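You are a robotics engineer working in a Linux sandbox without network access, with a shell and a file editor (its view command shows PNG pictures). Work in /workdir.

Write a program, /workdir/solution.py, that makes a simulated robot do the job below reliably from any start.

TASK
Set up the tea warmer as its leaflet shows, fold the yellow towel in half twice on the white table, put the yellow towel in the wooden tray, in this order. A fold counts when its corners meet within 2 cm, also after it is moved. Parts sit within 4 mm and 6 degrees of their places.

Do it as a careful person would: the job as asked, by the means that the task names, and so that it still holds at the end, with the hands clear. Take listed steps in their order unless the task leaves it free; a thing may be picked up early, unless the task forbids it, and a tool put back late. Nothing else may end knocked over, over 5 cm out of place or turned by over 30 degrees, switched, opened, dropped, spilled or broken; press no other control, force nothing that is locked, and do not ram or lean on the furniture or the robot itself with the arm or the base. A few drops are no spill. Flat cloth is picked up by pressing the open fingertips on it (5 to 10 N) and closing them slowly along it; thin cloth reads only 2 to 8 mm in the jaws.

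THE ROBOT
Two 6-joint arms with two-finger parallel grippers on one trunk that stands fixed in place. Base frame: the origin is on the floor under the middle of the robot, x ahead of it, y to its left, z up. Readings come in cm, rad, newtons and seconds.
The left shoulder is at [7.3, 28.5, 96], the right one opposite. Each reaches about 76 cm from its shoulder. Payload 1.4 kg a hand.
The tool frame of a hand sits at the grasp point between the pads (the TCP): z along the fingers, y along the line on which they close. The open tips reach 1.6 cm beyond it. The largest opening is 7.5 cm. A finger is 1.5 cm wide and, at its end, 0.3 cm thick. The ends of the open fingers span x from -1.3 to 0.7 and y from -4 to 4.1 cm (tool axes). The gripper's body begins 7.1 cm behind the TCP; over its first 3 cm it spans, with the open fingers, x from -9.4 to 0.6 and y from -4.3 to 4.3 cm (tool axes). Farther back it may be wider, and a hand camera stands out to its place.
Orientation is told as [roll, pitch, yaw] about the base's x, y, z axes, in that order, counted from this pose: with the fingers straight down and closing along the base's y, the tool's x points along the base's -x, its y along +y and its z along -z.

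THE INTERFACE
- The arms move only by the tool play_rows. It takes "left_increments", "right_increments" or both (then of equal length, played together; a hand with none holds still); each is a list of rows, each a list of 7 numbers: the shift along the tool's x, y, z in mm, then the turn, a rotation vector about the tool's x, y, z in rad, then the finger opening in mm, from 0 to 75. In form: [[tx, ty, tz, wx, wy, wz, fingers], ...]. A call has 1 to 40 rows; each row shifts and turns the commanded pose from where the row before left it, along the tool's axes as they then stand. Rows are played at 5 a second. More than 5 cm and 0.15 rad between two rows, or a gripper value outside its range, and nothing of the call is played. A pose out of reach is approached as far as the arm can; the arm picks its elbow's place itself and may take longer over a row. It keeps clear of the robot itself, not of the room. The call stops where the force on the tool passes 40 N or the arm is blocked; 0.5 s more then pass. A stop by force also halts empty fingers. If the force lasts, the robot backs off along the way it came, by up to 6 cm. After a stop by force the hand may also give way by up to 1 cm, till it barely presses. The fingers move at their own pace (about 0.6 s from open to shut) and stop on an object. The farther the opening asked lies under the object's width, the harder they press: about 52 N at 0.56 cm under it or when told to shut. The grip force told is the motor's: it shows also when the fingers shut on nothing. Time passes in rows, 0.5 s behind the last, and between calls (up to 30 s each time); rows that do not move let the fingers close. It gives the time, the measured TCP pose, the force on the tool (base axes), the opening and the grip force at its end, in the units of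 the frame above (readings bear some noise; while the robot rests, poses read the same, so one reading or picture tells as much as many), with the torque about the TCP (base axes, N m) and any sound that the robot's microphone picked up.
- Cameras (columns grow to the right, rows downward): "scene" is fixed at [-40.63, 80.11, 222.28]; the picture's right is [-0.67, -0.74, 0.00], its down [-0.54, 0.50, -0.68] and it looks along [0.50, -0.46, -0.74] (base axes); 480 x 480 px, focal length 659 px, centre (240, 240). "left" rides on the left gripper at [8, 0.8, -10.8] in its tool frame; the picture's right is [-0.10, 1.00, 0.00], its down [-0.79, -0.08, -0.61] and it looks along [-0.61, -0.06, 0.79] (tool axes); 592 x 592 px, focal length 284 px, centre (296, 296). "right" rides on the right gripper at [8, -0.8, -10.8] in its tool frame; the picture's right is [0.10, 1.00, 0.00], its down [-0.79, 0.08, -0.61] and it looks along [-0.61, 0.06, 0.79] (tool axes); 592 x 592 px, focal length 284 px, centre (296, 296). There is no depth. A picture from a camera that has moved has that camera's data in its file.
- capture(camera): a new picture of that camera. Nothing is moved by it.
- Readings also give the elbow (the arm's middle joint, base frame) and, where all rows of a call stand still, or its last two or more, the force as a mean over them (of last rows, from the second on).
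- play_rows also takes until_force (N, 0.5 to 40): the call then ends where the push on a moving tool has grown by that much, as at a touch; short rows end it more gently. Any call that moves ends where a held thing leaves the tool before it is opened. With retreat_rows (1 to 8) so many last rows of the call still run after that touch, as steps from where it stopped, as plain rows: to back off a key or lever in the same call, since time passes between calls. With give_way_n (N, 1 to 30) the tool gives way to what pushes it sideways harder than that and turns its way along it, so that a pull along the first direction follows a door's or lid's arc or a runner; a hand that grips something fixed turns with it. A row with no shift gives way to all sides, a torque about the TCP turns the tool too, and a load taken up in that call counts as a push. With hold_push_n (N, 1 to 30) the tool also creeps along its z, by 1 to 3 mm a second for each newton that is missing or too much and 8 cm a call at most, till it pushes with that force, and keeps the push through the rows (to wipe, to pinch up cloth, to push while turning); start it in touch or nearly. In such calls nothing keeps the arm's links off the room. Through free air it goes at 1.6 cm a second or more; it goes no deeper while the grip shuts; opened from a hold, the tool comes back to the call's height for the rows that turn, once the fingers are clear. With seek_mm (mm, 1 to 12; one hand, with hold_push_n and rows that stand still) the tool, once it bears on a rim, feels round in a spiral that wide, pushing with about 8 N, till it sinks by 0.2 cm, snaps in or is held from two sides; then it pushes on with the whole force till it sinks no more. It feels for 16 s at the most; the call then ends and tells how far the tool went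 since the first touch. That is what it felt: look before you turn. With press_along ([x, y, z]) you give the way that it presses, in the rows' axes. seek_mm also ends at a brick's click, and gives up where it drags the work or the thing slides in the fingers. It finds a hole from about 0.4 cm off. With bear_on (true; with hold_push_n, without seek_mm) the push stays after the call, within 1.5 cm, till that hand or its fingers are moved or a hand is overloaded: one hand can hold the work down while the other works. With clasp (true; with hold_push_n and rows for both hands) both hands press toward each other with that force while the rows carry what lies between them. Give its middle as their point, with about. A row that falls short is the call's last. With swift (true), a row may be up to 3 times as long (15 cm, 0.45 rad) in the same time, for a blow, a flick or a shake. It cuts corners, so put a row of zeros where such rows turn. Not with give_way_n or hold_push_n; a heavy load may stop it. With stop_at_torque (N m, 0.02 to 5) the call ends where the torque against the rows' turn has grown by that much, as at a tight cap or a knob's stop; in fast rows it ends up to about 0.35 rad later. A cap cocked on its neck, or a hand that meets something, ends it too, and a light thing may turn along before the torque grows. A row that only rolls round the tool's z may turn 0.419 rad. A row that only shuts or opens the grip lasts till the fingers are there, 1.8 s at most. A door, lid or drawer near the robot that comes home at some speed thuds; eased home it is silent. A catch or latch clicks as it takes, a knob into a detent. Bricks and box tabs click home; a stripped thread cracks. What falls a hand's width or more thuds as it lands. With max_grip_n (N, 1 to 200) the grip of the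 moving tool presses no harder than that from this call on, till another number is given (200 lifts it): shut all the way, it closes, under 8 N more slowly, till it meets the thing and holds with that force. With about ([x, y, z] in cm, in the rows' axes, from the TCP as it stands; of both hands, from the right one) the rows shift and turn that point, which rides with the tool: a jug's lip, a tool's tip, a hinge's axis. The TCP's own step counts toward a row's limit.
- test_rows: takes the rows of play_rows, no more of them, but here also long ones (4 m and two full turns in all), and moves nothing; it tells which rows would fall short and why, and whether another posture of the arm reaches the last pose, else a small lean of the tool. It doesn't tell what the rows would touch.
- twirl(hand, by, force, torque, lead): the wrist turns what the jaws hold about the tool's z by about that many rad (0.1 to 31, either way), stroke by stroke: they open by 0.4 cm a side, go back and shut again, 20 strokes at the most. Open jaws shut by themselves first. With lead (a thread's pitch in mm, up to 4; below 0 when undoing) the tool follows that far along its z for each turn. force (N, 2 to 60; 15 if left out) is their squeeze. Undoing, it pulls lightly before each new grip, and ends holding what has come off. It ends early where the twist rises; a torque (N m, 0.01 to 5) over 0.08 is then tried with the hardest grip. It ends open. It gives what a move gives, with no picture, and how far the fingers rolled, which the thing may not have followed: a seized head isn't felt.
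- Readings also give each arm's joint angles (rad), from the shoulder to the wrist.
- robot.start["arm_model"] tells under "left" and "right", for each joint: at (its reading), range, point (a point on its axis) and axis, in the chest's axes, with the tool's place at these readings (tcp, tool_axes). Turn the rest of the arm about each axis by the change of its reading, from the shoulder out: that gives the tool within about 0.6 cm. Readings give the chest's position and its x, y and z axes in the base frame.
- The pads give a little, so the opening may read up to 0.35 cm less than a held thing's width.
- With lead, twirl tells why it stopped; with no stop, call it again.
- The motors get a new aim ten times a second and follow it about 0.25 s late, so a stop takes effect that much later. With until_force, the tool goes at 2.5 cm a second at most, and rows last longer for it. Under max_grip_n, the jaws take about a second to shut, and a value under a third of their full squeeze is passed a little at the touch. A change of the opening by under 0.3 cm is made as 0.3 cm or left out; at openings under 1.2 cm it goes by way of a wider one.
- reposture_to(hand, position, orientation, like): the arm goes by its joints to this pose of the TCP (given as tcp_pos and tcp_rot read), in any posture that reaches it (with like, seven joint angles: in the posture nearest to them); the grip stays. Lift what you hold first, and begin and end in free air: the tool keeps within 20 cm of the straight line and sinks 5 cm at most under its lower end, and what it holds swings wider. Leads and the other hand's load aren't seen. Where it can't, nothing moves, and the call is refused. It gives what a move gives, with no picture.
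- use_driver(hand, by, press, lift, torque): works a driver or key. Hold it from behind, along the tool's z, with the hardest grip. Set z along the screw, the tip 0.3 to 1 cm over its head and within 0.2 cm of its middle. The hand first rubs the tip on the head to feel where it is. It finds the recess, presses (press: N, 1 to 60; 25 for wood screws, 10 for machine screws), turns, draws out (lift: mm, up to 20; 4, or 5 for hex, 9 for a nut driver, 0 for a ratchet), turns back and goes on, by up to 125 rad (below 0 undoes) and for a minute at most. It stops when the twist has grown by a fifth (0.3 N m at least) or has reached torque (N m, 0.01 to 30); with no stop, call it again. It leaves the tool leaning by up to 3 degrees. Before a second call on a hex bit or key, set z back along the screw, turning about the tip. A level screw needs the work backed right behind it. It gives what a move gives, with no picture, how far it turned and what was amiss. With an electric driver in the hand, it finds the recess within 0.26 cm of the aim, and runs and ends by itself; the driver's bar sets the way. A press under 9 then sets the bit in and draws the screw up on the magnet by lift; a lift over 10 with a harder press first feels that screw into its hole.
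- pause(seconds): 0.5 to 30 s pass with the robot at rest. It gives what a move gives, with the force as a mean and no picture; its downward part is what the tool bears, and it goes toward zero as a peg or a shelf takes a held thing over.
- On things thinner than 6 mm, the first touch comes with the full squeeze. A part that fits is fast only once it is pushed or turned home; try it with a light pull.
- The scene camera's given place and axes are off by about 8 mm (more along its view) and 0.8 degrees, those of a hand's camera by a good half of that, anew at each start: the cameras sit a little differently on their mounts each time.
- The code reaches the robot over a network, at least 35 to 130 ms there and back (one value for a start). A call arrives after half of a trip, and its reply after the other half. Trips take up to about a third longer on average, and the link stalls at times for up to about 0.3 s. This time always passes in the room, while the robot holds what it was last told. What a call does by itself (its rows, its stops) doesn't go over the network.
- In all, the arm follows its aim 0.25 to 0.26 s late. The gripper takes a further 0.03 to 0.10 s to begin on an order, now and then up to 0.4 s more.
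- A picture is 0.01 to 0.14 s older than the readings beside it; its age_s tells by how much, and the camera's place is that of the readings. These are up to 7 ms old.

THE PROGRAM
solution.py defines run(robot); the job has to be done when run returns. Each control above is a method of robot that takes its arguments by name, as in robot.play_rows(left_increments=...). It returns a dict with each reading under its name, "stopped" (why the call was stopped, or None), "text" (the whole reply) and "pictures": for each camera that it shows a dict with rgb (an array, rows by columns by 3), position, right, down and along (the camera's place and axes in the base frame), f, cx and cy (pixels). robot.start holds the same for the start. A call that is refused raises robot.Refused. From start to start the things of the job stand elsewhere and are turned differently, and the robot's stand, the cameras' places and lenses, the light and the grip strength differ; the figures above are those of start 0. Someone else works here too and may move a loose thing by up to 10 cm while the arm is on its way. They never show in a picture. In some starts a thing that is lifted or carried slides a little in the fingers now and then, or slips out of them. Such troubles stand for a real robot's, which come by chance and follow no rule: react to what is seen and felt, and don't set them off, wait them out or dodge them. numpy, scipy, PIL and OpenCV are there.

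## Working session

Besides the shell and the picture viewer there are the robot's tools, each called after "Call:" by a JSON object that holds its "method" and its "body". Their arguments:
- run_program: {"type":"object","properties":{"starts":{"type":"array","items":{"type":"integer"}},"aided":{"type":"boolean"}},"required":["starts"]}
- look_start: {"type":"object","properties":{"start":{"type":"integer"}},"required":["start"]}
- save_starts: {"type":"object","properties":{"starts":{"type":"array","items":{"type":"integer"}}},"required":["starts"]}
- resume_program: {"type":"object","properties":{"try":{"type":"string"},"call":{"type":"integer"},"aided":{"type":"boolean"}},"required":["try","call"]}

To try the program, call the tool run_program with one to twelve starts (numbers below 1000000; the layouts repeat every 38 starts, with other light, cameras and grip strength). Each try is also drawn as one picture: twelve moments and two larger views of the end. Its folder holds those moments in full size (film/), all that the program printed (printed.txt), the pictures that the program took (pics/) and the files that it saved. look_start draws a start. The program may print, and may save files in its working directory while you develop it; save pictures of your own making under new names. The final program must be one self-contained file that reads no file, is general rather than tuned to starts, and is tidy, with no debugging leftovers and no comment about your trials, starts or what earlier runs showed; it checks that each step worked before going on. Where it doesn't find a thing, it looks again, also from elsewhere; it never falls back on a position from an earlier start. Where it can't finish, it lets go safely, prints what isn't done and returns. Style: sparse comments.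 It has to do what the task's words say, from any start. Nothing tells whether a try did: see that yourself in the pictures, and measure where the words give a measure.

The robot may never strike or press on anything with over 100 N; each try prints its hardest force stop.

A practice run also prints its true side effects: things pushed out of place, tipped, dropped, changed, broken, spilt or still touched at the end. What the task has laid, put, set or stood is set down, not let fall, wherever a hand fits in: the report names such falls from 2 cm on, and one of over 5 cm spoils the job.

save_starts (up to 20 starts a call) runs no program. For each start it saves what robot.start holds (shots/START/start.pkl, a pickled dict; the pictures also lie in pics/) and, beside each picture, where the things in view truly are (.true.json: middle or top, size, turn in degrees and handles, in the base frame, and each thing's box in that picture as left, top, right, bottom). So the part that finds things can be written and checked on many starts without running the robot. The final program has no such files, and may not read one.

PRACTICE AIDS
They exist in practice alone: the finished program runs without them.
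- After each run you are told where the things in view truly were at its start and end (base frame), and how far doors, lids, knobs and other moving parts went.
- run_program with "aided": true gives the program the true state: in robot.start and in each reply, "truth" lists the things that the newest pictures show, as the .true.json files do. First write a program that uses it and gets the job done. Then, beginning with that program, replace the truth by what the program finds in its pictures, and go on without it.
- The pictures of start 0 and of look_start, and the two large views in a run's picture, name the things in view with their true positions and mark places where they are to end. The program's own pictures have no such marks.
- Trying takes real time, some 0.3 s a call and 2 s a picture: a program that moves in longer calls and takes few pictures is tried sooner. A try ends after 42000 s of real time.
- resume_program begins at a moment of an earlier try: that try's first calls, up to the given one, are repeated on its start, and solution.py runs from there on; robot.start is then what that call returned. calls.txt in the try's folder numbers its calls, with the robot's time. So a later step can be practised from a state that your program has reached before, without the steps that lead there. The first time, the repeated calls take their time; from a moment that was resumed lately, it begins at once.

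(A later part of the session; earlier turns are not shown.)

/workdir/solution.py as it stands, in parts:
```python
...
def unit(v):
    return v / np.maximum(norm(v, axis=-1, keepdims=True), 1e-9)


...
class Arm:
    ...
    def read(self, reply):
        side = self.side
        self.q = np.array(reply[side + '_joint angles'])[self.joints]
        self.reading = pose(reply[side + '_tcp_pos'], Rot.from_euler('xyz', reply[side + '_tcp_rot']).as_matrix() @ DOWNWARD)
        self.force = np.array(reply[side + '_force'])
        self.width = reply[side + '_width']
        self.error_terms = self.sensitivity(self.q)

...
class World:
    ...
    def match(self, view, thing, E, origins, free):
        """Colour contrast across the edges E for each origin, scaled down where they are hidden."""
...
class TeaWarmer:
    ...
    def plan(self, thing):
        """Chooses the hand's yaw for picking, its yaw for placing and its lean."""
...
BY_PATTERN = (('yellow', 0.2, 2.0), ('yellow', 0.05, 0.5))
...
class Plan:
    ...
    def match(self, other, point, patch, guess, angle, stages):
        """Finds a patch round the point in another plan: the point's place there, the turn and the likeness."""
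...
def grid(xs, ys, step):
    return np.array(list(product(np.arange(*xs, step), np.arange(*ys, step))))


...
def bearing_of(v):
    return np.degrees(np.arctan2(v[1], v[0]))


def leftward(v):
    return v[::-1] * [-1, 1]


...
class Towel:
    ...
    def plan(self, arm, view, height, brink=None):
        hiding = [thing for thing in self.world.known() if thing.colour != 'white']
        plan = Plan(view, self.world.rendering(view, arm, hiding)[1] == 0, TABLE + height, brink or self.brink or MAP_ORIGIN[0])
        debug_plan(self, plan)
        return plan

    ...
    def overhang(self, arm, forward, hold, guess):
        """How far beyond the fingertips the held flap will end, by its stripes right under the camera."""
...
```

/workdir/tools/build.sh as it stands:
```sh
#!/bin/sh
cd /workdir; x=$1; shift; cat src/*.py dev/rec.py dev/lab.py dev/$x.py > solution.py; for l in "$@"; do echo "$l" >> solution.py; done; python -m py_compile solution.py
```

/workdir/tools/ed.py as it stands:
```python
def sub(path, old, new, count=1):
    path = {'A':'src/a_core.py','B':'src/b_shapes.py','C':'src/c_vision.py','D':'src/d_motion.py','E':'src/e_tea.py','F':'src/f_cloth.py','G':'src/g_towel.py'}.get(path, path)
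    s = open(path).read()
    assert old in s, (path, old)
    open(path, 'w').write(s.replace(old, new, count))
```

```bash
cd /workdir && cat src/c_vision.py
```

```text
# ---------------------------------------------------------------- pictures

HAND = 15  # label of the fingers in a rendering; parts are numbered from 1
CLEAR_ROWS = 385  # below this row a hand camera sees its own gripper


def ramp(v, low, high):
    return np.clip((v - low) / (high - low), 0, 1)


class View:
    """A white-balanced picture with the pose of its camera."""

    def __init__(self, picture, white):
        self.rgb = picture['rgb']
        self.f, self.centre = picture['f'], np.array([picture['cx'], picture['cy']])
        self.pose = pose(picture['position'], turn(turn_of(np.c_[picture['right'], picture['down'], picture['along']])))
        image = cv2.GaussianBlur(self.rgb.astype(np.float32), (0, 0), 0.7)
        pixels = image[:CLEAR_ROWS:3, ::3].reshape(-1, 3) + 1
        if white is None:
            white = np.median(image[470:560, 230:370], axis=(0, 1))
        for spread in (0.2, 0.1, 0.06):
            ratio = pixels / white
            level = ratio.mean(1)
            neutral = np.ptp(ratio, axis=1) < spread * level
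            neutral &= level > 0.65 * np.percentile(level, 90)
            if neutral.sum() > 300:
                white = np.median(pixels[neutral], axis=0)
        self.white = white
        self.image = image / white.astype(np.float32)
        self.likeness, self.lost = {}, []

    def project(self, X):
        Y = (X - self.pose[:3, 3]) @ self.pose[:3, :3]
        return Y[..., :2] / np.maximum(Y[..., 2:], 0.5) * self.f + self.centre, Y[..., 2]

    def like(self, colour):
        """How much each pixel looks like the colour, from 0 to 1."""
        if not self.likeness:
            r, g, b = cv2.split(cv2.GaussianBlur(self.image, (0, 0), 1.0))
            level = (r + g + b) / 3
            green, yellow = (g - r) / (level + 0.1), ((r + g) / 2 - b) / (level + 0.1)
            neutral = ramp(green, 0.18, 0.08) * ramp(yellow, 0.25, 0.12)
            ground = cv2.blur(cv2.dilate(cv2.medianBlur(level, 5), np.ones((15, 15))), (15, 15))
            self.likeness = {
                'green': ramp(green, 0.08, 0.2) * ramp(yellow - green, 0.25, 0.1),
                'yellow': ramp(yellow, 0.12, 0.3) * ramp(green, 0.05, -0.02),
                'olive': ramp(yellow, 0.15, 0.3) * ramp(green, -0.06, 0.0) * ramp(yellow - green, 0.05, 0.2) * ramp(level, 0.7, 0.55),
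                'brown': ramp(-green, 0.2, 0.35) * ramp(level, 0.75, 0.6),
                'table': ramp(np.hypot(green, yellow), 0.11, 0.07) * ramp(level, 0.25, 0.4),
                'black': ramp(level, 0.6, 0.4) * neutral,
                'grey': ramp(level / ground, 0.92, 0.72) * neutral * ramp(level, 0.15, 0.3),
            }
        return self.likeness[colour]


def lookup(image, pixels, outside=0):
    """Nearest values of a half-size or full-size map of the picture."""
    at = np.floor(pixels * (image.shape[1] / 592)).astype(int)
    inside = (at >= 0).all(-1) & (at[..., 0] < image.shape[1]) & (at[..., 1] < image.shape[0])
    return np.where(inside, image[at[..., 1] * inside, at[..., 0] * inside], outside)


def render(view, clouds):
    """Half-size depth and label maps of labelled point clouds."""
    key = np.full((CLEAR_ROWS // 2, 296), 1e7, np.float32)
    for label, cloud in clouds:
        u, depth = view.project(cloud)
        keep = (depth > 2) & (u >= 0).all(1) & (u[:, 0] < 592) & (u[:, 1] < CLEAR_ROWS - 1)
        u = (u[keep] / 2).astype(int)
        np.minimum.at(key.ravel(), u[:, 1] * 296 + u[:, 0], (np.round(depth[keep] * 50) * 16 + label).astype(np.float32))
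    key = cv2.erode(key, np.ones((3, 3))).astype(int)
    return key // 16 / 50, key % 16


def edge_offsets(image, pixels, normals, channels, reach):
    """Where along each normal its channel drops most sharply, and by how much."""
    s = np.arange(-np.ceil(reach.max()) - 2, np.ceil(reach.max()) + 2.1, 0.5)
    at = (pixels[:, None] + s[:, None] * normals[:, None] - 0.5).astype(np.float32)
    values = cv2.remap(image, at[..., 0], at[..., 1], cv2.INTER_LINEAR, borderMode=cv2.BORDER_REPLICATE)
    values = (values * channels[:, None]).sum(2)
    drop, s = values[:, :-4] - values[:, 4:], s[2:-2]
    drop = np.where((channels > 0).all(1, keepdims=True), abs(drop), drop)
    near = s / reach[:, None]
    i, j = np.arange(len(drop)), (drop * np.exp(-0.5 * near ** 2) * (abs(near) <= 1)).argmax(1)
    for _ in range(3):
        j = np.clip(j, 1, len(s) - 2)
        j = np.clip(j + (drop[i, j + 1] > drop[i, j]) - (drop[i, j - 1] > drop[i, j]), 1, len(s) - 2)
    a, b, c = drop[i, j - 1], drop[i, j], drop[i, j + 1]
    return s[j] + 0.5 * np.clip(0.5 * (a - c) / np.minimum(a - 2 * b + c, -1e-6), -1, 1), b


def image_normals(view, X, N):
    """Pixels, unit normals in the picture, and pixels per cm of shift, for edge points X with normals N."""
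    u, depth = view.project(X)
    n = (N @ view.pose[:3, :3])[:, :2]
    return u, unit(n), N * (view.f / np.maximum(depth, 0.5) / np.maximum(norm(n, axis=1), 1e-3))[:, None]


def camera_mount(view, reading, opening):
    """The camera's pose in the frame of the fingers, fitted to their outline in a picture of the empty hand."""
    sides = []
    for s in (1, -1):
        corners = (FINGER_OUTLINE + [0, opening / 2, 0]) * [1, s, 1]
        for a, b, n in zip(corners, corners[1:], (12, 12, 2, 4, 22)):
            sides += [np.r_[a + (b - a) * t, (b - a) * s] for t in 0.05 + 0.9 * (np.arange(n) + 0.5) / n]
    X, tangents = np.split(np.array(sides), 2, axis=1)
    nominal, prior, fits = inv(reading) @ view.pose, np.repeat([0.35, 0.005], 3) ** -2.0, []
    images = np.log(view.image + 0.25), view.image * 1.6
    for shift in product((0, -0.45, 0.45), (0, -0.5, 0.5), (0, -0.8, 0.8)):
        view.pose = nominal @ pose(shift)
        for reach in (24, 18, 14, 10, 6, 4, 3, 2, 2)[2 * any(shift):]:
            N = unit(np.cross(tangents, X - view.pose[:3, 3]))
            u, n, a = image_normals(view, X, N * np.sign(N[0, 1]))
            e, strength = edge_offsets(images[reach <= 4], u, n, np.tile(DARK, (len(X), 1)), np.full(len(X), reach))
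            w = (strength > 0.1) / (1 + (e / max(0.5, reach / 2.5)) ** 2) ** 2 / 0.09
            J = -np.c_[a, np.cross(X - view.pose[:3, 3], a)]
            step = np.linalg.solve(J.T @ (J * w[:, None]) + np.diag(prior), J.T @ (w * e) + prior * gap(view.pose, nominal))
            view.pose = nudged(view.pose, step)
        fits.append((view.pose, np.mean((abs(e) < 0.8) & (strength > 0.1))))
        if fits[-1][1] > 0.85:
            break
    return max(fits, key=lambda fit: fit[1])


# ---------------------------------------------------------------- what is where

OUTLINE_CHANNEL = {'green': GREEN, 'yellow': YELLOW, 'black': DARK, 'grey': DARK, 'olive': np.array([-0.3, 0.0, -0.7]),
                   'brown': np.array([0.4, -0.5, -0.5])}
ON_TABLE = (0.5, 0.5, 0.02, 0.002, 0.002, 0.04)


class World:
    """One Kalman filter over the arms' errors and the parts' poses, fed by edges in the hand cameras' pictures."""

    def __init__(self, arms):
        self.arms = arms
        self.things = all_things()
        self.slots, size = {}, 0
        for item, n in [(arm, len(Arm.SPREAD)) for arm in arms] + [(thing, 6) for thing in self.things.values()]:
            self.slots[item], size = slice(size, size + n), size + n
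        self.cov = np.eye(size)
        for arm in arms:
            self.forget(arm, Arm.SPREAD)

    def forget(self, item, spread):
        slot = self.slots[item]
        self.cov[slot], self.cov[:, slot] = 0, 0
        self.cov[slot, slot] = np.diag(np.square(spread))

    def loosen(self, thing, amount):
        """Allows for a shift on its base, or for a slide and a swing between the fingers."""
        if thing.holder is None:
            ways = np.diag([1, 1, 0, 0, 0, 0.1 * bool(thing.symmetry)])
        else:
            ways = np.diag([1, 0.2, 1, 0.04, 0.14, 0.04]) * ([1, 1, 1, 0, 0, 0] if thing.name == 'ball' else 1)
            ways[4, :3] = np.cross(ways[4, 3:], thing.pose[:3, 3])
        self.cov[self.slots[thing], self.slots[thing]] += ways.T @ ways * amount ** 2

    def arm_moved(self, arm, before):
        local = slice(self.slots[arm].stop - 6, self.slots[arm].stop)
        keep = arm.persistence(before)
        arm.errors[-6:] *= keep
        self.cov[local] *= keep
        self.cov[:, local] *= keep
        self.cov[local, local] += np.diag((1 - keep ** 2) * Arm.SPREAD[-6:] ** 2)

    def doubt(self, arm):
        """Allows for the hand lying much farther from its reading than the model tells."""
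        local = slice(self.slots[arm].stop - 6, self.slots[arm].stop)
        self.cov[local, local] += np.diag((5 * Arm.SPREAD[-6:]) ** 2)

    def put(self, thing, T, spread, arm):
        """Takes in a part where that arm sees it, so that it shares the arm's errors."""
        thing.pose, thing.holder = T, None
        self.forget(thing, spread)
        ray, link, first = T[:3, 3] - apply(arm.pose, arm.mount[:3, 3]), np.eye(len(self.cov)), self.slots[thing].start
        a = np.c_[np.eye(2), -ray[:2] / ray[2]]
        link[first:first + 2, self.slots[arm]] = np.c_[a, np.cross(T[:3, 3] - arm.pose[:3, 3], a)] @ arm.error_terms
        link[first + 5, self.slots[arm]] = arm.error_terms[5]
        self.cov = link @ self.cov @ link.T

    def hold(self, thing, arm):
        thing.pose, thing.holder = inv(arm.pose) @ thing.pose, arm
        self.forget(thing, (0.03, 0.1, 0.03, 0.005, 0.005, 0.005))

    def known(self):
        return [thing for thing in self.things.values() if thing.pose is not None]

    def trusted(self, view, *also):
        return [thing for thing in self.known() if thing in also or thing not in view.lost]

    def clearance(self, poses, opening, skip=(), held=None, fingers=COARSE_FINGER):
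        """For each pose of a hand, how far it and what it holds stay from the parts."""
        clouds = [both_fingers(fingers, opening), HAND_BODY] + ([apply(held.pose, held.tree.data[::5])] if held else [])
        slack = np.concatenate([np.full(len(cloud), s) for cloud, s in zip(clouds, (0.1, 0.6, 0.2))])
        T = np.array(poses)
        X = np.vstack(clouds) @ T[:, :3, :3].transpose(0, 2, 1) + T[:, None, :3, 3]
        room = np.where(slack > 0.5, X[..., 2] - TABLE - 1, 3.0)
        for thing in self.known():
            if thing.holder is None and thing not in skip:
                Y = apply(inv(thing.pose), X)
                near = (Y[..., 2] < thing.height + 3) & (norm(Y[..., :2], axis=2) < thing.radius + 3)
                distance = thing.tree.query(Y[near], distance_upper_bound=3.6)[0]
                room[near] = np.minimum(room[near], distance - np.broadcast_to(slack, near.shape)[near])
        return room.min(1)

    def snapshot(self):
        return self.cov.copy(), [arm.errors.copy() for arm in self.arms], [thing.pose for thing in self.things.values()]

    def restore(self, snapshot):
        self.cov = snapshot[0].copy()
        for arm, errors in zip(self.arms, snapshot[1]):
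            arm.errors = errors.copy()
        for thing, T in zip(self.things.values(), snapshot[2]):
            thing.pose = T

    def correct(self, x):
        for arm in self.arms:
            arm.errors = arm.errors + x[self.slots[arm]]
        for thing in self.known():
            thing.pose = nudged(thing.pose, x[self.slots[thing]])

    def rendering(self, view, arm, things):
        view.pose = arm.pose @ arm.mount
        labels = list(self.things.values())
        clouds = [(labels.index(thing) + 1, apply(thing.place, thing.cloud)) for thing in things]
        return render(view, clouds + [(HAND, apply(arm.pose, both_fingers(FINGER, arm.width)))])

    def visible_edges(self, view, arm, things):
        depths, labels = self.rendering(view, arm, [thing for thing in self.known() if not thing.covered])
        colours = np.array(['table'] + [thing.colour for thing in self.things.values()] + ['hand'] * HAND)
        near_hand = cv2.dilate((labels == HAND).astype(np.uint8), np.ones((3, 3)))
        found = {}
        for thing in things:
            T = thing.place
            E = thing.edges(apply(inv(T), view.pose[:3, 3]))
            X = apply(T, E[:, :3])
            u, n, _ = image_normals(view, X, E[:, 3:6] @ T[:3, :3].T)
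            depth = view.project(X)[1]
            outline = ~E[:, 6:].any(1)
            behind, within = colours[lookup(labels, u + 6 * n)], lookup(labels, u - 2 * n)
            ok = (u > 5).all(1) & (u[:, 0] < 587) & (depth > 3) & (lookup(near_hand, u, 1) == 0)
            ok &= (within == list(self.things).index(thing.name) + 1) & (lookup(depths, u) > depth - np.where(outline, 3.0, 1.0))
            ok &= ~outline | ((behind != thing.colour) & (behind != 'hand') & (lookup(depths, u + 6 * n) > depth - 0.5))
            E[outline, 6:] = OUTLINE_CHANNEL.get(thing.colour, 0)
            if thing.colour in ('black', 'grey'):
                E[outline & (behind == 'green'), 6:] = -GREEN
            if ok.sum() >= 12:
                first = np.unique(np.c_[u[ok] // 4, outline[ok]], axis=0, return_index=True)[1]
                found[thing] = E[ok][first]
        return found

    def jacobian(self, arm, thing, X, a):
        """How the filter's terms move the part's points X along a, as seen from the hand."""
        J = np.zeros((len(X), len(self.cov)))
        J[:, self.slots[thing]] = np.c_[a, np.cross(X - thing.place[:3, 3], a)]
        if thing.holder is arm:
            J[:, self.slots[thing]] = J[:, self.slots[thing]] @ np.kron(np.eye(2), arm.pose[:3, :3])
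        else:
            J[:, self.slots[arm]] = -np.c_[a, np.cross(X - arm.pose[:3, 3], a)] @ arm.error_terms
        return J

    def rough_step(self, view, arm, things):
        """Tries out the three main ways in which the filter's errors can shift the picture."""
        rows, flows = [], []
        for thing, E in self.visible_edges(view, arm, things).items():
            E = E[::1 + len(E) // 30]
            X = apply(thing.place, E[:, :3])
            u, n, _ = image_normals(view, X, E[:, 3:6] @ thing.place[:3, :3].T)
            slopes = np.stack([view.project(X + d)[0] - u for d in 0.01 * np.eye(3)], 2) * 100
            rows.append(np.c_[u, n, E[:, 6:]])
            flows.append(self.jacobian(arm, thing, X.repeat(2, 0), slopes.reshape(-1, 3)))
        if not rows:
            return np.zeros(len(self.cov))
        (u, n, channels), root = np.split(np.vstack(rows), [2, 4], axis=1), np.linalg.cholesky(self.cov)
        shifts, sizes, ways = np.linalg.svd(np.vstack(flows) @ root, full_matrices=False)
        counts = np.minimum(sizes[:3] / np.sqrt(len(u)) * 1.6, (18, 12, 4)).astype(int)
        tries = np.stack(np.meshgrid(*(np.arange(-k, k + 1) * 4 / (k + 0.5) for k in counts)), -1).reshape(-1, 3)
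        at = u + (tries * sizes[:3] @ shifts[:, :3].T).reshape(len(tries), -1, 2)
        inner, outer = (cv2.remap(view.image, (at + s * n).astype(np.float32), None, cv2.INTER_NEAREST,
                                  borderMode=cv2.BORDER_REPLICATE) for s in (-3, 3))
        drop = ((inner - outer) * channels).sum(2)
        scores = ramp(np.where((channels > 0).all(1), abs(drop), drop), 0.03, 0.2).mean(1) - 0.012 * (tries ** 2).sum(1)
        return root @ (tries[scores.argmax()] @ ways[:3])

    def fit(self, view, arm, things, rough=False):
        """Updates the filter from one picture. Gives, for each part in view, the share of its edges that were met."""
        prior = np.linalg.inv(self.cov)
        x = self.rough_step(view, arm, things) if rough else np.zeros(len(self.cov))
        self.correct(x)
        for stage, widest in enumerate((12, 9, 7, 5, 4, 3, 2, 2) if rough else (28, 18, 11, 7, 4, 3, 2, 2)):
            view.pose = arm.pose @ arm.mount
            if stage in (0, 2, 4):
                edges = self.visible_edges(view, arm, things)
            info, pull, met = prior.copy(), -prior @ x, {}
            for thing, E in edges.items():
                T = thing.place
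                X = apply(T, E[:, :3])
                u, n, a = image_normals(view, X, E[:, 3:6] @ T[:3, :3].T)
                J = self.jacobian(arm, thing, X, a)
                reach = np.clip(3 * np.sqrt(((J @ self.cov) * J).sum(1)) + 2, 2, widest)
                e, strength = edge_offsets(view.image, u, n, E[:, 6:], reach)
                noise = np.hypot(0.35, 0.025 * norm(a, axis=1))
                w = ramp(strength, 0.025, 0.1) / (1 + (e / np.maximum(1.3 * noise, reach / 3)) ** 2) ** 2
                w *= min(1, 40 / len(E)) / noise ** 2
                info += J.T @ (J * w[:, None])
                pull += J.T @ (w * e)
                met[thing] = np.mean((strength > 0.04) & (abs(e) < 0.6 + 1.5 * noise))
            step = np.linalg.solve(info, pull)
            x += step
            self.correct(step)
        self.cov = np.linalg.inv(info)
        self.cov = (self.cov + self.cov.T) / 2
        for thing in self.known():  # what the linear model misses in a large correction
            self.loosen(thing, 0.3 * norm(x[self.slots[thing]][:2]))
        view.pose = arm.pose @ arm.mount
        view.edges = edges
        return met

    def match(self, view, thing, E, origins, free):
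        """Colour contrast across the edges E for each origin, scaled down where they are hidden."""
        steps = (-0.9, 0.5) if thing.colour in ('green', 'brown') and len(origins) > 1 else (-0.3, 0.3)
        inner, outer = (view.project(origins[:, None] + E[:, :3] + s * E[:, 3:6])[0] for s in steps)
        seen = lookup(free, inner) & lookup(free, outer)
        like = view.like(thing.colour)
        contrast = ((lookup(like, inner) - lookup(like, outer)) * seen).sum(1)
        score = contrast / np.maximum(seen.sum(1), 0.75 * len(E))
        if thing.colour == 'yellow':
            halo = view.project(origins[:, None] + around(17) * (thing.radius + 1.3) + UP)[0]
            seen = lookup(free, halo)
            score *= ramp((lookup(view.like('table'), halo) * seen).sum(1) / np.maximum(seen.sum(1), 1), 0.35, 0.65)
        return score

    def candidates(self, view, arm, thing, z, low, high):
        others = [other for other in self.known() if other is not thing and other.name != 'dish']
        free = self.rendering(view, arm, others)[1] == 0
        grid = np.stack(np.meshgrid(*[np.arange(-3.8, 4, 0.4)] * 2, [0.0]), -1).reshape(-1, 3)
        tiles = np.stack(np.meshgrid(*(np.arange(a + 4, b + 3.9, 8) for a, b in zip(low, high)), [z]), -1).reshape(-1, 3)
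        origins, scores = [tiles[:1]], [0]
        for tile in tiles[(abs(view.project(tiles)[0] - [296, 190]) < [380, 270]).all(1)]:
            E = thing.edges(view.pose[:3, 3] - tile, 1 if thing.symmetry in (90, 360) else None)
            E = E[~E[:, 6:].any(1)] if thing.outlined else E[~(E[:, 6:] > 0).all(1)]
            E = E[outermost(E, view.pose[:3, 3] - tile)] if thing.colour != 'black' else E
            origins.append(tile + grid)
            scores.append(self.match(view, thing, E[::max(1, len(E) // 45)], origins[-1], free))
        origins, scores = np.vstack(origins), np.hstack(scores) * 1.0
        scores *= ((origins[:, :2] > low) & (origins[:, :2] < high)).all(1)
        for _ in range(3):
            best = scores.argmax()
            if scores[best] < 0.45:
                return
            yield origins[best], scores[best]
            scores[norm(origins - origins[best], axis=1) < 3] = 0

    def scan_yaw(self, view, arm, thing):
        """Turns a part about its axis to where its notches, arms or handle show best."""
        free = self.rendering(view, arm, [])[1] == 0
        origin = thing.place[:3, 3]
        if thing.name == 'warmer':
            u = view.project(origin + around(721)[:-1, None] * np.linspace(5.72, 6.0, 4)[:, None] + 5 * UP)[0]
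            at = (u - 0.5).astype(np.float32)
            rim = np.log(cv2.remap(view.image, at[..., 0], at[..., 1], cv2.INTER_LINEAR).mean(1) + 0.05)
            seen = ndimage.minimum_filter1d(lookup(free, u).all(1), 21, mode='wrap')
            odd = ramp(norm(rim - ndimage.median_filter(rim, (61, 1), mode='wrap'), axis=1), 0.05, 0.25) * seen
            window = 1.5 * (abs(np.arange(-30, 31)) <= 10) - 0.5
            scores = ndimage.convolve1d(odd, window / 42, mode='wrap').reshape(4, -1).sum(0)
            yaws = np.arange(180) / 2
        else:
            yaws, scores = np.arange(0, thing.symmetry, thing.symmetry / 90), []
            for yaw in yaws:
                R = turn(UP * np.radians(yaw))
                E = thing.edges((view.pose[:3, 3] - origin) @ R)
                E = E[norm(E[:, :2], axis=1) > (2.6 if thing.name == 'grate' else 6.0)][::3]
                scores.append(self.match(view, thing, np.c_[E[:, :3] @ R.T, E[:, 3:6] @ R.T], origin[None], free)[0])
        return yaws[np.argmax(scores)], np.max(scores)

    def best_of(self, view, arm, thing, poses, keep=False):
        """Fits the part from each of the poses and takes the one whose edges are met best."""
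        before, fits = self.snapshot(), []
        for T in ([None] if keep else []) + poses:
            self.restore(before)
            if T is not None:
                self.put(thing, T, ON_TABLE, arm)
            share = self.fit(view, arm, self.trusted(view, thing)).get(thing, 0)
            fits.append(((share - 0.7) * len(view.edges.get(thing, ())) + 8 * (T is None), share, self.snapshot()))
        _, share, state = max(fits, key=lambda fit: fit[0])
        self.restore(state)
        return share

    def turns(self, view, arm, thing):
        """The poses that a scan round the part's axis suggests."""
        yaw = self.scan_yaw(view, arm, thing)[0] if thing.name != 'tray' else 0.0
        return [pose(thing.pose[:3, 3], turn(UP * np.radians(yaw + flip))) for flip in range(0, thing.symmetry, 180)]

    def find(self, view, arm, thing, low, high, z=TABLE, needed=0.42):
        """Searches a rectangle for a part standing at height z and takes the best fit into the filter."""
        thing.pose, thing.holder = None, None
        before, best = self.snapshot(), (needed, None)
        for origin, score in list(self.candidates(view, arm, thing, z, low, high)):
            if score < best[0]:
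                break
            self.restore(before)
            poses = [pose(origin)]
            if thing.symmetry:
                self.put(thing, poses[0], ON_TABLE, arm)
                if thing.colour == 'green':
                    self.fit(view, arm, self.trusted(view, thing))
                poses = self.turns(view, arm, thing)
                self.restore(before)
            share = self.best_of(view, arm, thing, poses)
            log('     cand', thing.name, origin, round(score, 2), round(share, 2))
            if share ** 2 * score > best[0]:
                best = share ** 2 * score, self.snapshot()
        self.restore(best[1] or before)
        return best[1] is not None


def outermost(E, eye):
    """Which edges lie on the hull of the whole figure."""
    rays = E[:, :3] - eye
    rays = rays[:, :2] / rays[:, 2:]
    sides = ConvexHull(rays).equations
    return (rays @ sides[:, :2].T + sides[:, 2]).max(1) > -0.15 / eye[2]
```

```bash
cd /workdir && cat src/f_cloth.py && sed -n 300,324p src/g_towel.py && cat tools/res.sh tools/seats.py tools/final.py tools/ed.py dev/x20.py
```

```text
# ---------------------------------------------------------------- seeing the towel

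MAP_ORIGIN, MAP_STEP, MAP_SHAPE = np.array([15.0, -45.0]), 0.15, (440, 720)
BY_OUTLINE = (('cloth', 1.0, 6.0), ('cloth', 0.25, 1.5))
BY_PATTERN = (('yellow', 0.2, 2.0), ('yellow', 0.05, 0.5))


def map_points(cells):
    return MAP_ORIGIN + np.asarray(cells) * MAP_STEP


def turned(points, degrees):
    return points @ turn(UP * np.radians(degrees))[:2, :2].T


def disc(radius):
    size = 2 * int(radius / MAP_STEP) + 1
    return cv2.getStructuringElement(cv2.MORPH_ELLIPSE, (size, size))


def morph(mask, operation, radius):
    return cv2.morphologyEx(mask.astype(np.uint8), operation, disc(radius)) > 0


def largest(mask):
    labels = ndimage.label(mask)[0]
    return mask & (labels == np.argmax(np.bincount(labels.ravel(), mask.ravel())))


def not_wood(image):
    r, g, b = cv2.split(image)
    return r - g - 0.55 * ((r + g) / 2 - b) < 0.025 * (r + g + b)


class Plan:
    """A picture laid on a level plane, rows along x and columns along y, with the towel marked."""

    def __init__(self, view, free, z, brink):
        u, depth = view.project(np.insert(map_points(np.moveaxis(np.indices(MAP_SHAPE), 0, -1)), 2, z, axis=-1))
        self.seen = (depth > 1) & lookup(free, u, False)
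        self.image = cv2.GaussianBlur(cv2.remap(view.image, (u - 0.5).astype(np.float32), None, cv2.INTER_LINEAR), (0, 0), 0.8)
        r, g, b = cv2.split(self.image)
        level = (r + g + b) / 3
        self.seen &= level > 0.2
        self.seen[:int((brink - MAP_ORIGIN[0]) / MAP_STEP)] = False
        yellow, red = (np.where(self.seen, v / (level + 0.05), 1).astype(np.float32) for v in ((r + g) / 2 - b, r - g))
        yellow, red = (v - cv2.erode(cv2.blur(v, (5, 5)), disc(2.2)) for v in (yellow, red))
        other = morph(self.seen & ((red > 0.55 * yellow + 0.08) | (g - r > 0.12 * level)), cv2.MORPH_OPEN, 0.2)
        yellow *= self.seen & ~morph(other, cv2.MORPH_DILATE, 0.4)
        crossings = morph(yellow > 0.36, cv2.MORPH_OPEN, 0.2)
        near = largest(morph(crossings, cv2.MORPH_DILATE, 2.2))
        stripes = morph(near & (yellow > 0.13), cv2.MORPH_OPEN, 0.2)
        self.cloth = largest(morph(morph(stripes, cv2.MORPH_CLOSE, 0.3), cv2.MORPH_CLOSE, 2.5))
        self.yellow = yellow

    def at(self, mask, points):
        cells = np.round((points - MAP_ORIGIN) / MAP_STEP).astype(int)
        return mask[tuple(np.moveaxis(np.clip(cells, 0, np.array(MAP_SHAPE) - 1), -1, 0))]

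    def edge(self, point, outward, half=2.0, span=7.0):
        """How far outward of the point the cloth ends; None where that is hidden."""
        steps = np.arange(-span, span, 0.1)
        lines = point + np.arange(-half, half + 0.1, 0.25)[:, None, None] * outward[::-1] * [1, -1] + steps[:, None] * outward
        cloth, seen = self.at(self.cloth, lines), self.at(self.seen, lines)
        last = len(steps) - 1 - cloth[:, ::-1].argmax(1)
        ends = [steps[j] for i, j in enumerate(last) if j < len(steps) - 6 and seen[i, max(j - 3, 0):j + 6].all()]
        return np.percentile(ends, 70) + 0.05 if len(ends) > 4 else None

    def box(self):
        """Near left, near right, far right and far left corner of the rectangle round the cloth."""
        box = cv2.boxPoints(cv2.minAreaRect(map_points(np.argwhere(self.cloth)).astype(np.float32)))
        return box[[np.argmax(box @ way) for way in ((-1, 1), (-1, -1), (1, -1), (1, 1))]].astype(float)

    def corner(self, corners, i, span=4.0):
        """Corner i of a rough outline as the picture shows it; None where it is hidden."""
        point, axes = corners[i], unit(corners[i] - corners[[i - 1, i - 3]])
        for _ in range(2):
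            beyond = [self.edge(point - 2.6 * other, outward, 2.0, span) for outward, other in (axes, axes[::-1])]
            if None in beyond:
                return None
            point = point + beyond @ axes
        return point

    def match(self, other, point, patch, guess, angle, stages):
        """Finds a patch round the point in another plan: the point's place there, the turn and the likeness."""
        patch = patch[self.at(self.seen, point + patch)]
        for layer, step, swing in stages:
            pattern, best = self.at(getattr(self, layer), point + patch), 0.0
            shifts = guess + step * np.array(list(product(range(-7, 8), repeat=2)))
            for trial in angle + swing * np.arange(-3, 4):
                points = shifts[:, None] + turned(patch, trial)
                seen = other.at(other.seen, points)
                count = seen.sum(1, keepdims=True)
                a, b = (seen * (v - (seen * v).sum(1, keepdims=True) / (count + 1e-9)) for v in (pattern, other.at(getattr(other, layer), points)))
                likeness = (a * b).sum(1) / (norm(a, axis=1) * norm(b, axis=1) + 1e-9) * (count[:, 0] > 0.2 * len(patch))
                if likeness.max() > best:
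                    guess, angle, best = shifts[likeness.argmax()], trial, likeness.max()
        return guess, angle, best


def grid(xs, ys, step):
    return np.array(list(product(np.arange(*xs, step), np.arange(*ys, step))))
        raise Failed('cannot get a hold on the towel')

    def gather(self, offsets, bearing):
        """Pushes up a ridge between two points of the sheet, and grips it at both; false if that came out uneven."""
        arms = list(offsets)
        before = {arm: self.seat(arm, offsets[arm], bearing - 90 * arm.sign) for arm in arms}
        self.slide_jaws(arms, NARROW)
        slips = {arm: self.lopsided(arm, *before[arm]) for arm in arms}
        self.ease(arms, CLEAR)
        if max(map(abs, slips.values())) < 0.7:
            self.slide_jaws(arms, 0.0)
            self.carry({arm: [raised(arm.pose, 2)] for arm in arms}, 1.0)
            misfits = [self.uneven(arm, self.sheet.place(offsets[arm]) - self.sheet.middle) for arm in arms]
            C = truth_of(self)[0]  # dev
            log('RESULT held', [arm.width for arm in arms], 'seen', np.round(misfits, 1), 'true', np.round([2 * tip_of(arms[0])[0] - C[0, 0] - C[3, 0], 2 * tip_of(arms[1])[0] - C[1, 0] - C[2, 0]], 1), 'span', (C[[3, 2], 0] - C[[0, 1], 0]).round(1), 'y', (C[[0, 1], 1] - C[[3, 2], 1]).round(1))
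            if max(misfits) < 1.0 and min(arm.width for arm in arms) > 0.12 and not debug_again(self):
                return True
            self.carry({arm: [raised(arm.pose, -1.5)] for arm in arms}, 1.0)
        self.slide_jaws(arms, WIDE, 1)
        for arm in arms:
            self.roll[arm] += 0.3 * slips[arm]
            self.worker.lift(arm, 6)
        return False

    def uneven(self, arm, outward):
#!/bin/sh
# res.sh [run number] [pattern to drop]
cd /workdir; n=${1:-$(ls runs | tail -1 | cut -c1-3)}
for d in runs/${n}_*; do echo "== $d"; grep -E "^RESULT|Error|Failed|STATE" $d/dev.txt | grep -vE "${2:-located|fed|STATE}" | sed 's/^RESULT //; s/  */ /g; s/\[ /[/g; s/ \]/]/g' | cut -c1-170; done
import sys,re,glob,numpy as np
def vec(s): return np.array([float(x) for x in re.findall(r'-?\d+\.?\d*',s)])
def tr(line,k):
    m=re.search(k+r':(-?[\d.]+),(-?[\d.]+),(-?[\d.]+)',line); return None if not m else np.array([float(x) for x in m.groups()])[:2]
for run in sys.argv[1:]:
    rows=[]
    for d in sorted(glob.glob(f'runs/{run}_*')):
        L=open(d+'/dev.txt').read().split('\n'); step=None; D={}
        for l in L:
            if l.startswith('== step'): step=l.split()[-1]
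            if l.startswith('STATE'): step=None
            if step is None: continue
            s=l.strip()
            if s.startswith('hover'): D[step,'hover']=vec(s[s.index('['):s.index(']')])[:2]
            if s.startswith('down'): D[step,'down']=vec(s[s.index('['):s.index(']')])[:3]
            if s.startswith('PLACED '+step): D[step,'placed']=vec(s[s.index('['):s.index(']')])[:2]
            if s.startswith('TRUTH'):
                D[step,'truth']=l
        if ('lid','truth') not in D: continue
        T=D['lid','truth']
        r=np.r_[tr(T,'teapo'),D['infuser','hover'],D['infuser','down'],D['infuser','placed'],tr(D['infuser','truth'],'infus'),tr(T,'infus'),D['lid','down'][:2],D['lid','placed'],tr(T,'lid')]
        rows.append(r)
        f=lambda v:' '.join('%5.2f'%x for x in v)
        print(d[5:],'pot',f(r[:2]),'|inf hov',f(r[2:4]),'dn',f(r[4:7]),'pl',f(r[7:9]),'T',f(r[9:11]),'T2',f(r[11:13]),'|lid dn',f(r[13:15]),'pl',f(r[15:17]),'T',f(r[17:19]))
    r=np.mean(rows,0); print('mean       ','pot',f(r[:2]),'|inf hov',f(r[2:4]),'dn',f(r[4:7]),'pl',f(r[7:9]),'T',f(r[9:11]),'T2',f(r[11:13]),'|lid dn',f(r[13:15]),'pl',f(r[15:17]),'T',f(r[17:19]))
"""Writes the program without its development lines to the given path."""
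import glob,re,sys
s=''.join(open(f).read() for f in sorted(glob.glob('/workdir/src/*.py')))
s=s.replace(' and not debug_again(self)','')
out=[l for l in s.split('\n') if not (re.match(r'\s*(log|result|debug_\w+|log_truth)\(',l) or l.endswith('# dev'))]
open(sys.argv[1],'w').write('\n'.join(out).rstrip('\n')+'\n')
def sub(path, old, new, count=1):
    path = {'A':'src/a_core.py','B':'src/b_shapes.py','C':'src/c_vision.py','D':'src/d_motion.py','E':'src/e_tea.py','F':'src/f_cloth.py','G':'src/g_towel.py'}.get(path, path)
    s = open(path).read()
    assert old in s, (path, old)
    open(path, 'w').write(s.replace(old, new, count))
_run = run
def run(robot):
    _run(Rec(robot))
```

```bash
cd /workdir && python - <<'E'
import sys; sys.path.insert(0,'tools')
from ed import sub
sub('G','''    def overhang(self, arm, forward, hold, guess):
        """How far beyond the fingertips the held flap will end, by its stripes right under the camera."""''','''    def overhang(self, arm, forward, hold, guess, aside=3.65):
        """How far beyond the fingertips the held flap will end, by its stripes right under the camera."""''')
sub('G','''        point, angle = C[0] + hold * unit(C[3] - C[0]) - (back + guess) * left, bearing_of(forward) - bearing_of(left)
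        place, twist, likeness = sheet.plan.match(plan, sheet.origin + point, grid((-2, 5), (-3.5, 3.5), 0.25), tip - back * forward, angle, BY_PATTERN)
''','''        point, angle = C[0] + (hold - aside) * unit(C[3] - C[0]) - (back + guess) * left, bearing_of(forward) - bearing_of(left)
        expected = tip - back * forward + aside * leftward(forward)
        place, _, likeness = sheet.plan.match(plan, sheet.origin + point, grid((-2, 5), (-3.5, 3.5), 0.25), expected, angle, BY_PATTERN)
''')
sub('G',"(place - tip + back * forward).round(2), round(twist - angle), round(likeness, 2)","(place - expected).round(2), round(likeness, 2)")
sub('G',"flap = self.overhang(arm, forward, hold + aside, flap)","flap = self.overhang(arm, forward, hold, flap)")
sub('G',"aside=-1.6, stroke","aside=-1.5, stroke")
E
tools/build.sh x20 && python -c "import ast;ast.parse(open('solution.py').read())" && wc -l solution.py && python - <<'E'
used=[39,40,41,43,45,46,47,52,53,54,55,56,57,58,60,61,62,65,66,67,68,69,71,72]
for L in (6,8,14,17,25,26,35,36,37,20): print(L,[L+38*k for k in range(1,4)])
E
```

```text
2249 solution.py
6 [44, 82, 120]
8 [46, 84, 122]
14 [52, 90, 128]
17 [55, 93, 131]
25 [63, 101, 139]
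26 [64, 102, 140]
35 [73, 111, 149]
36 [74, 112, 150]
37 [75, 113, 151]
20 [58, 96, 134]
```

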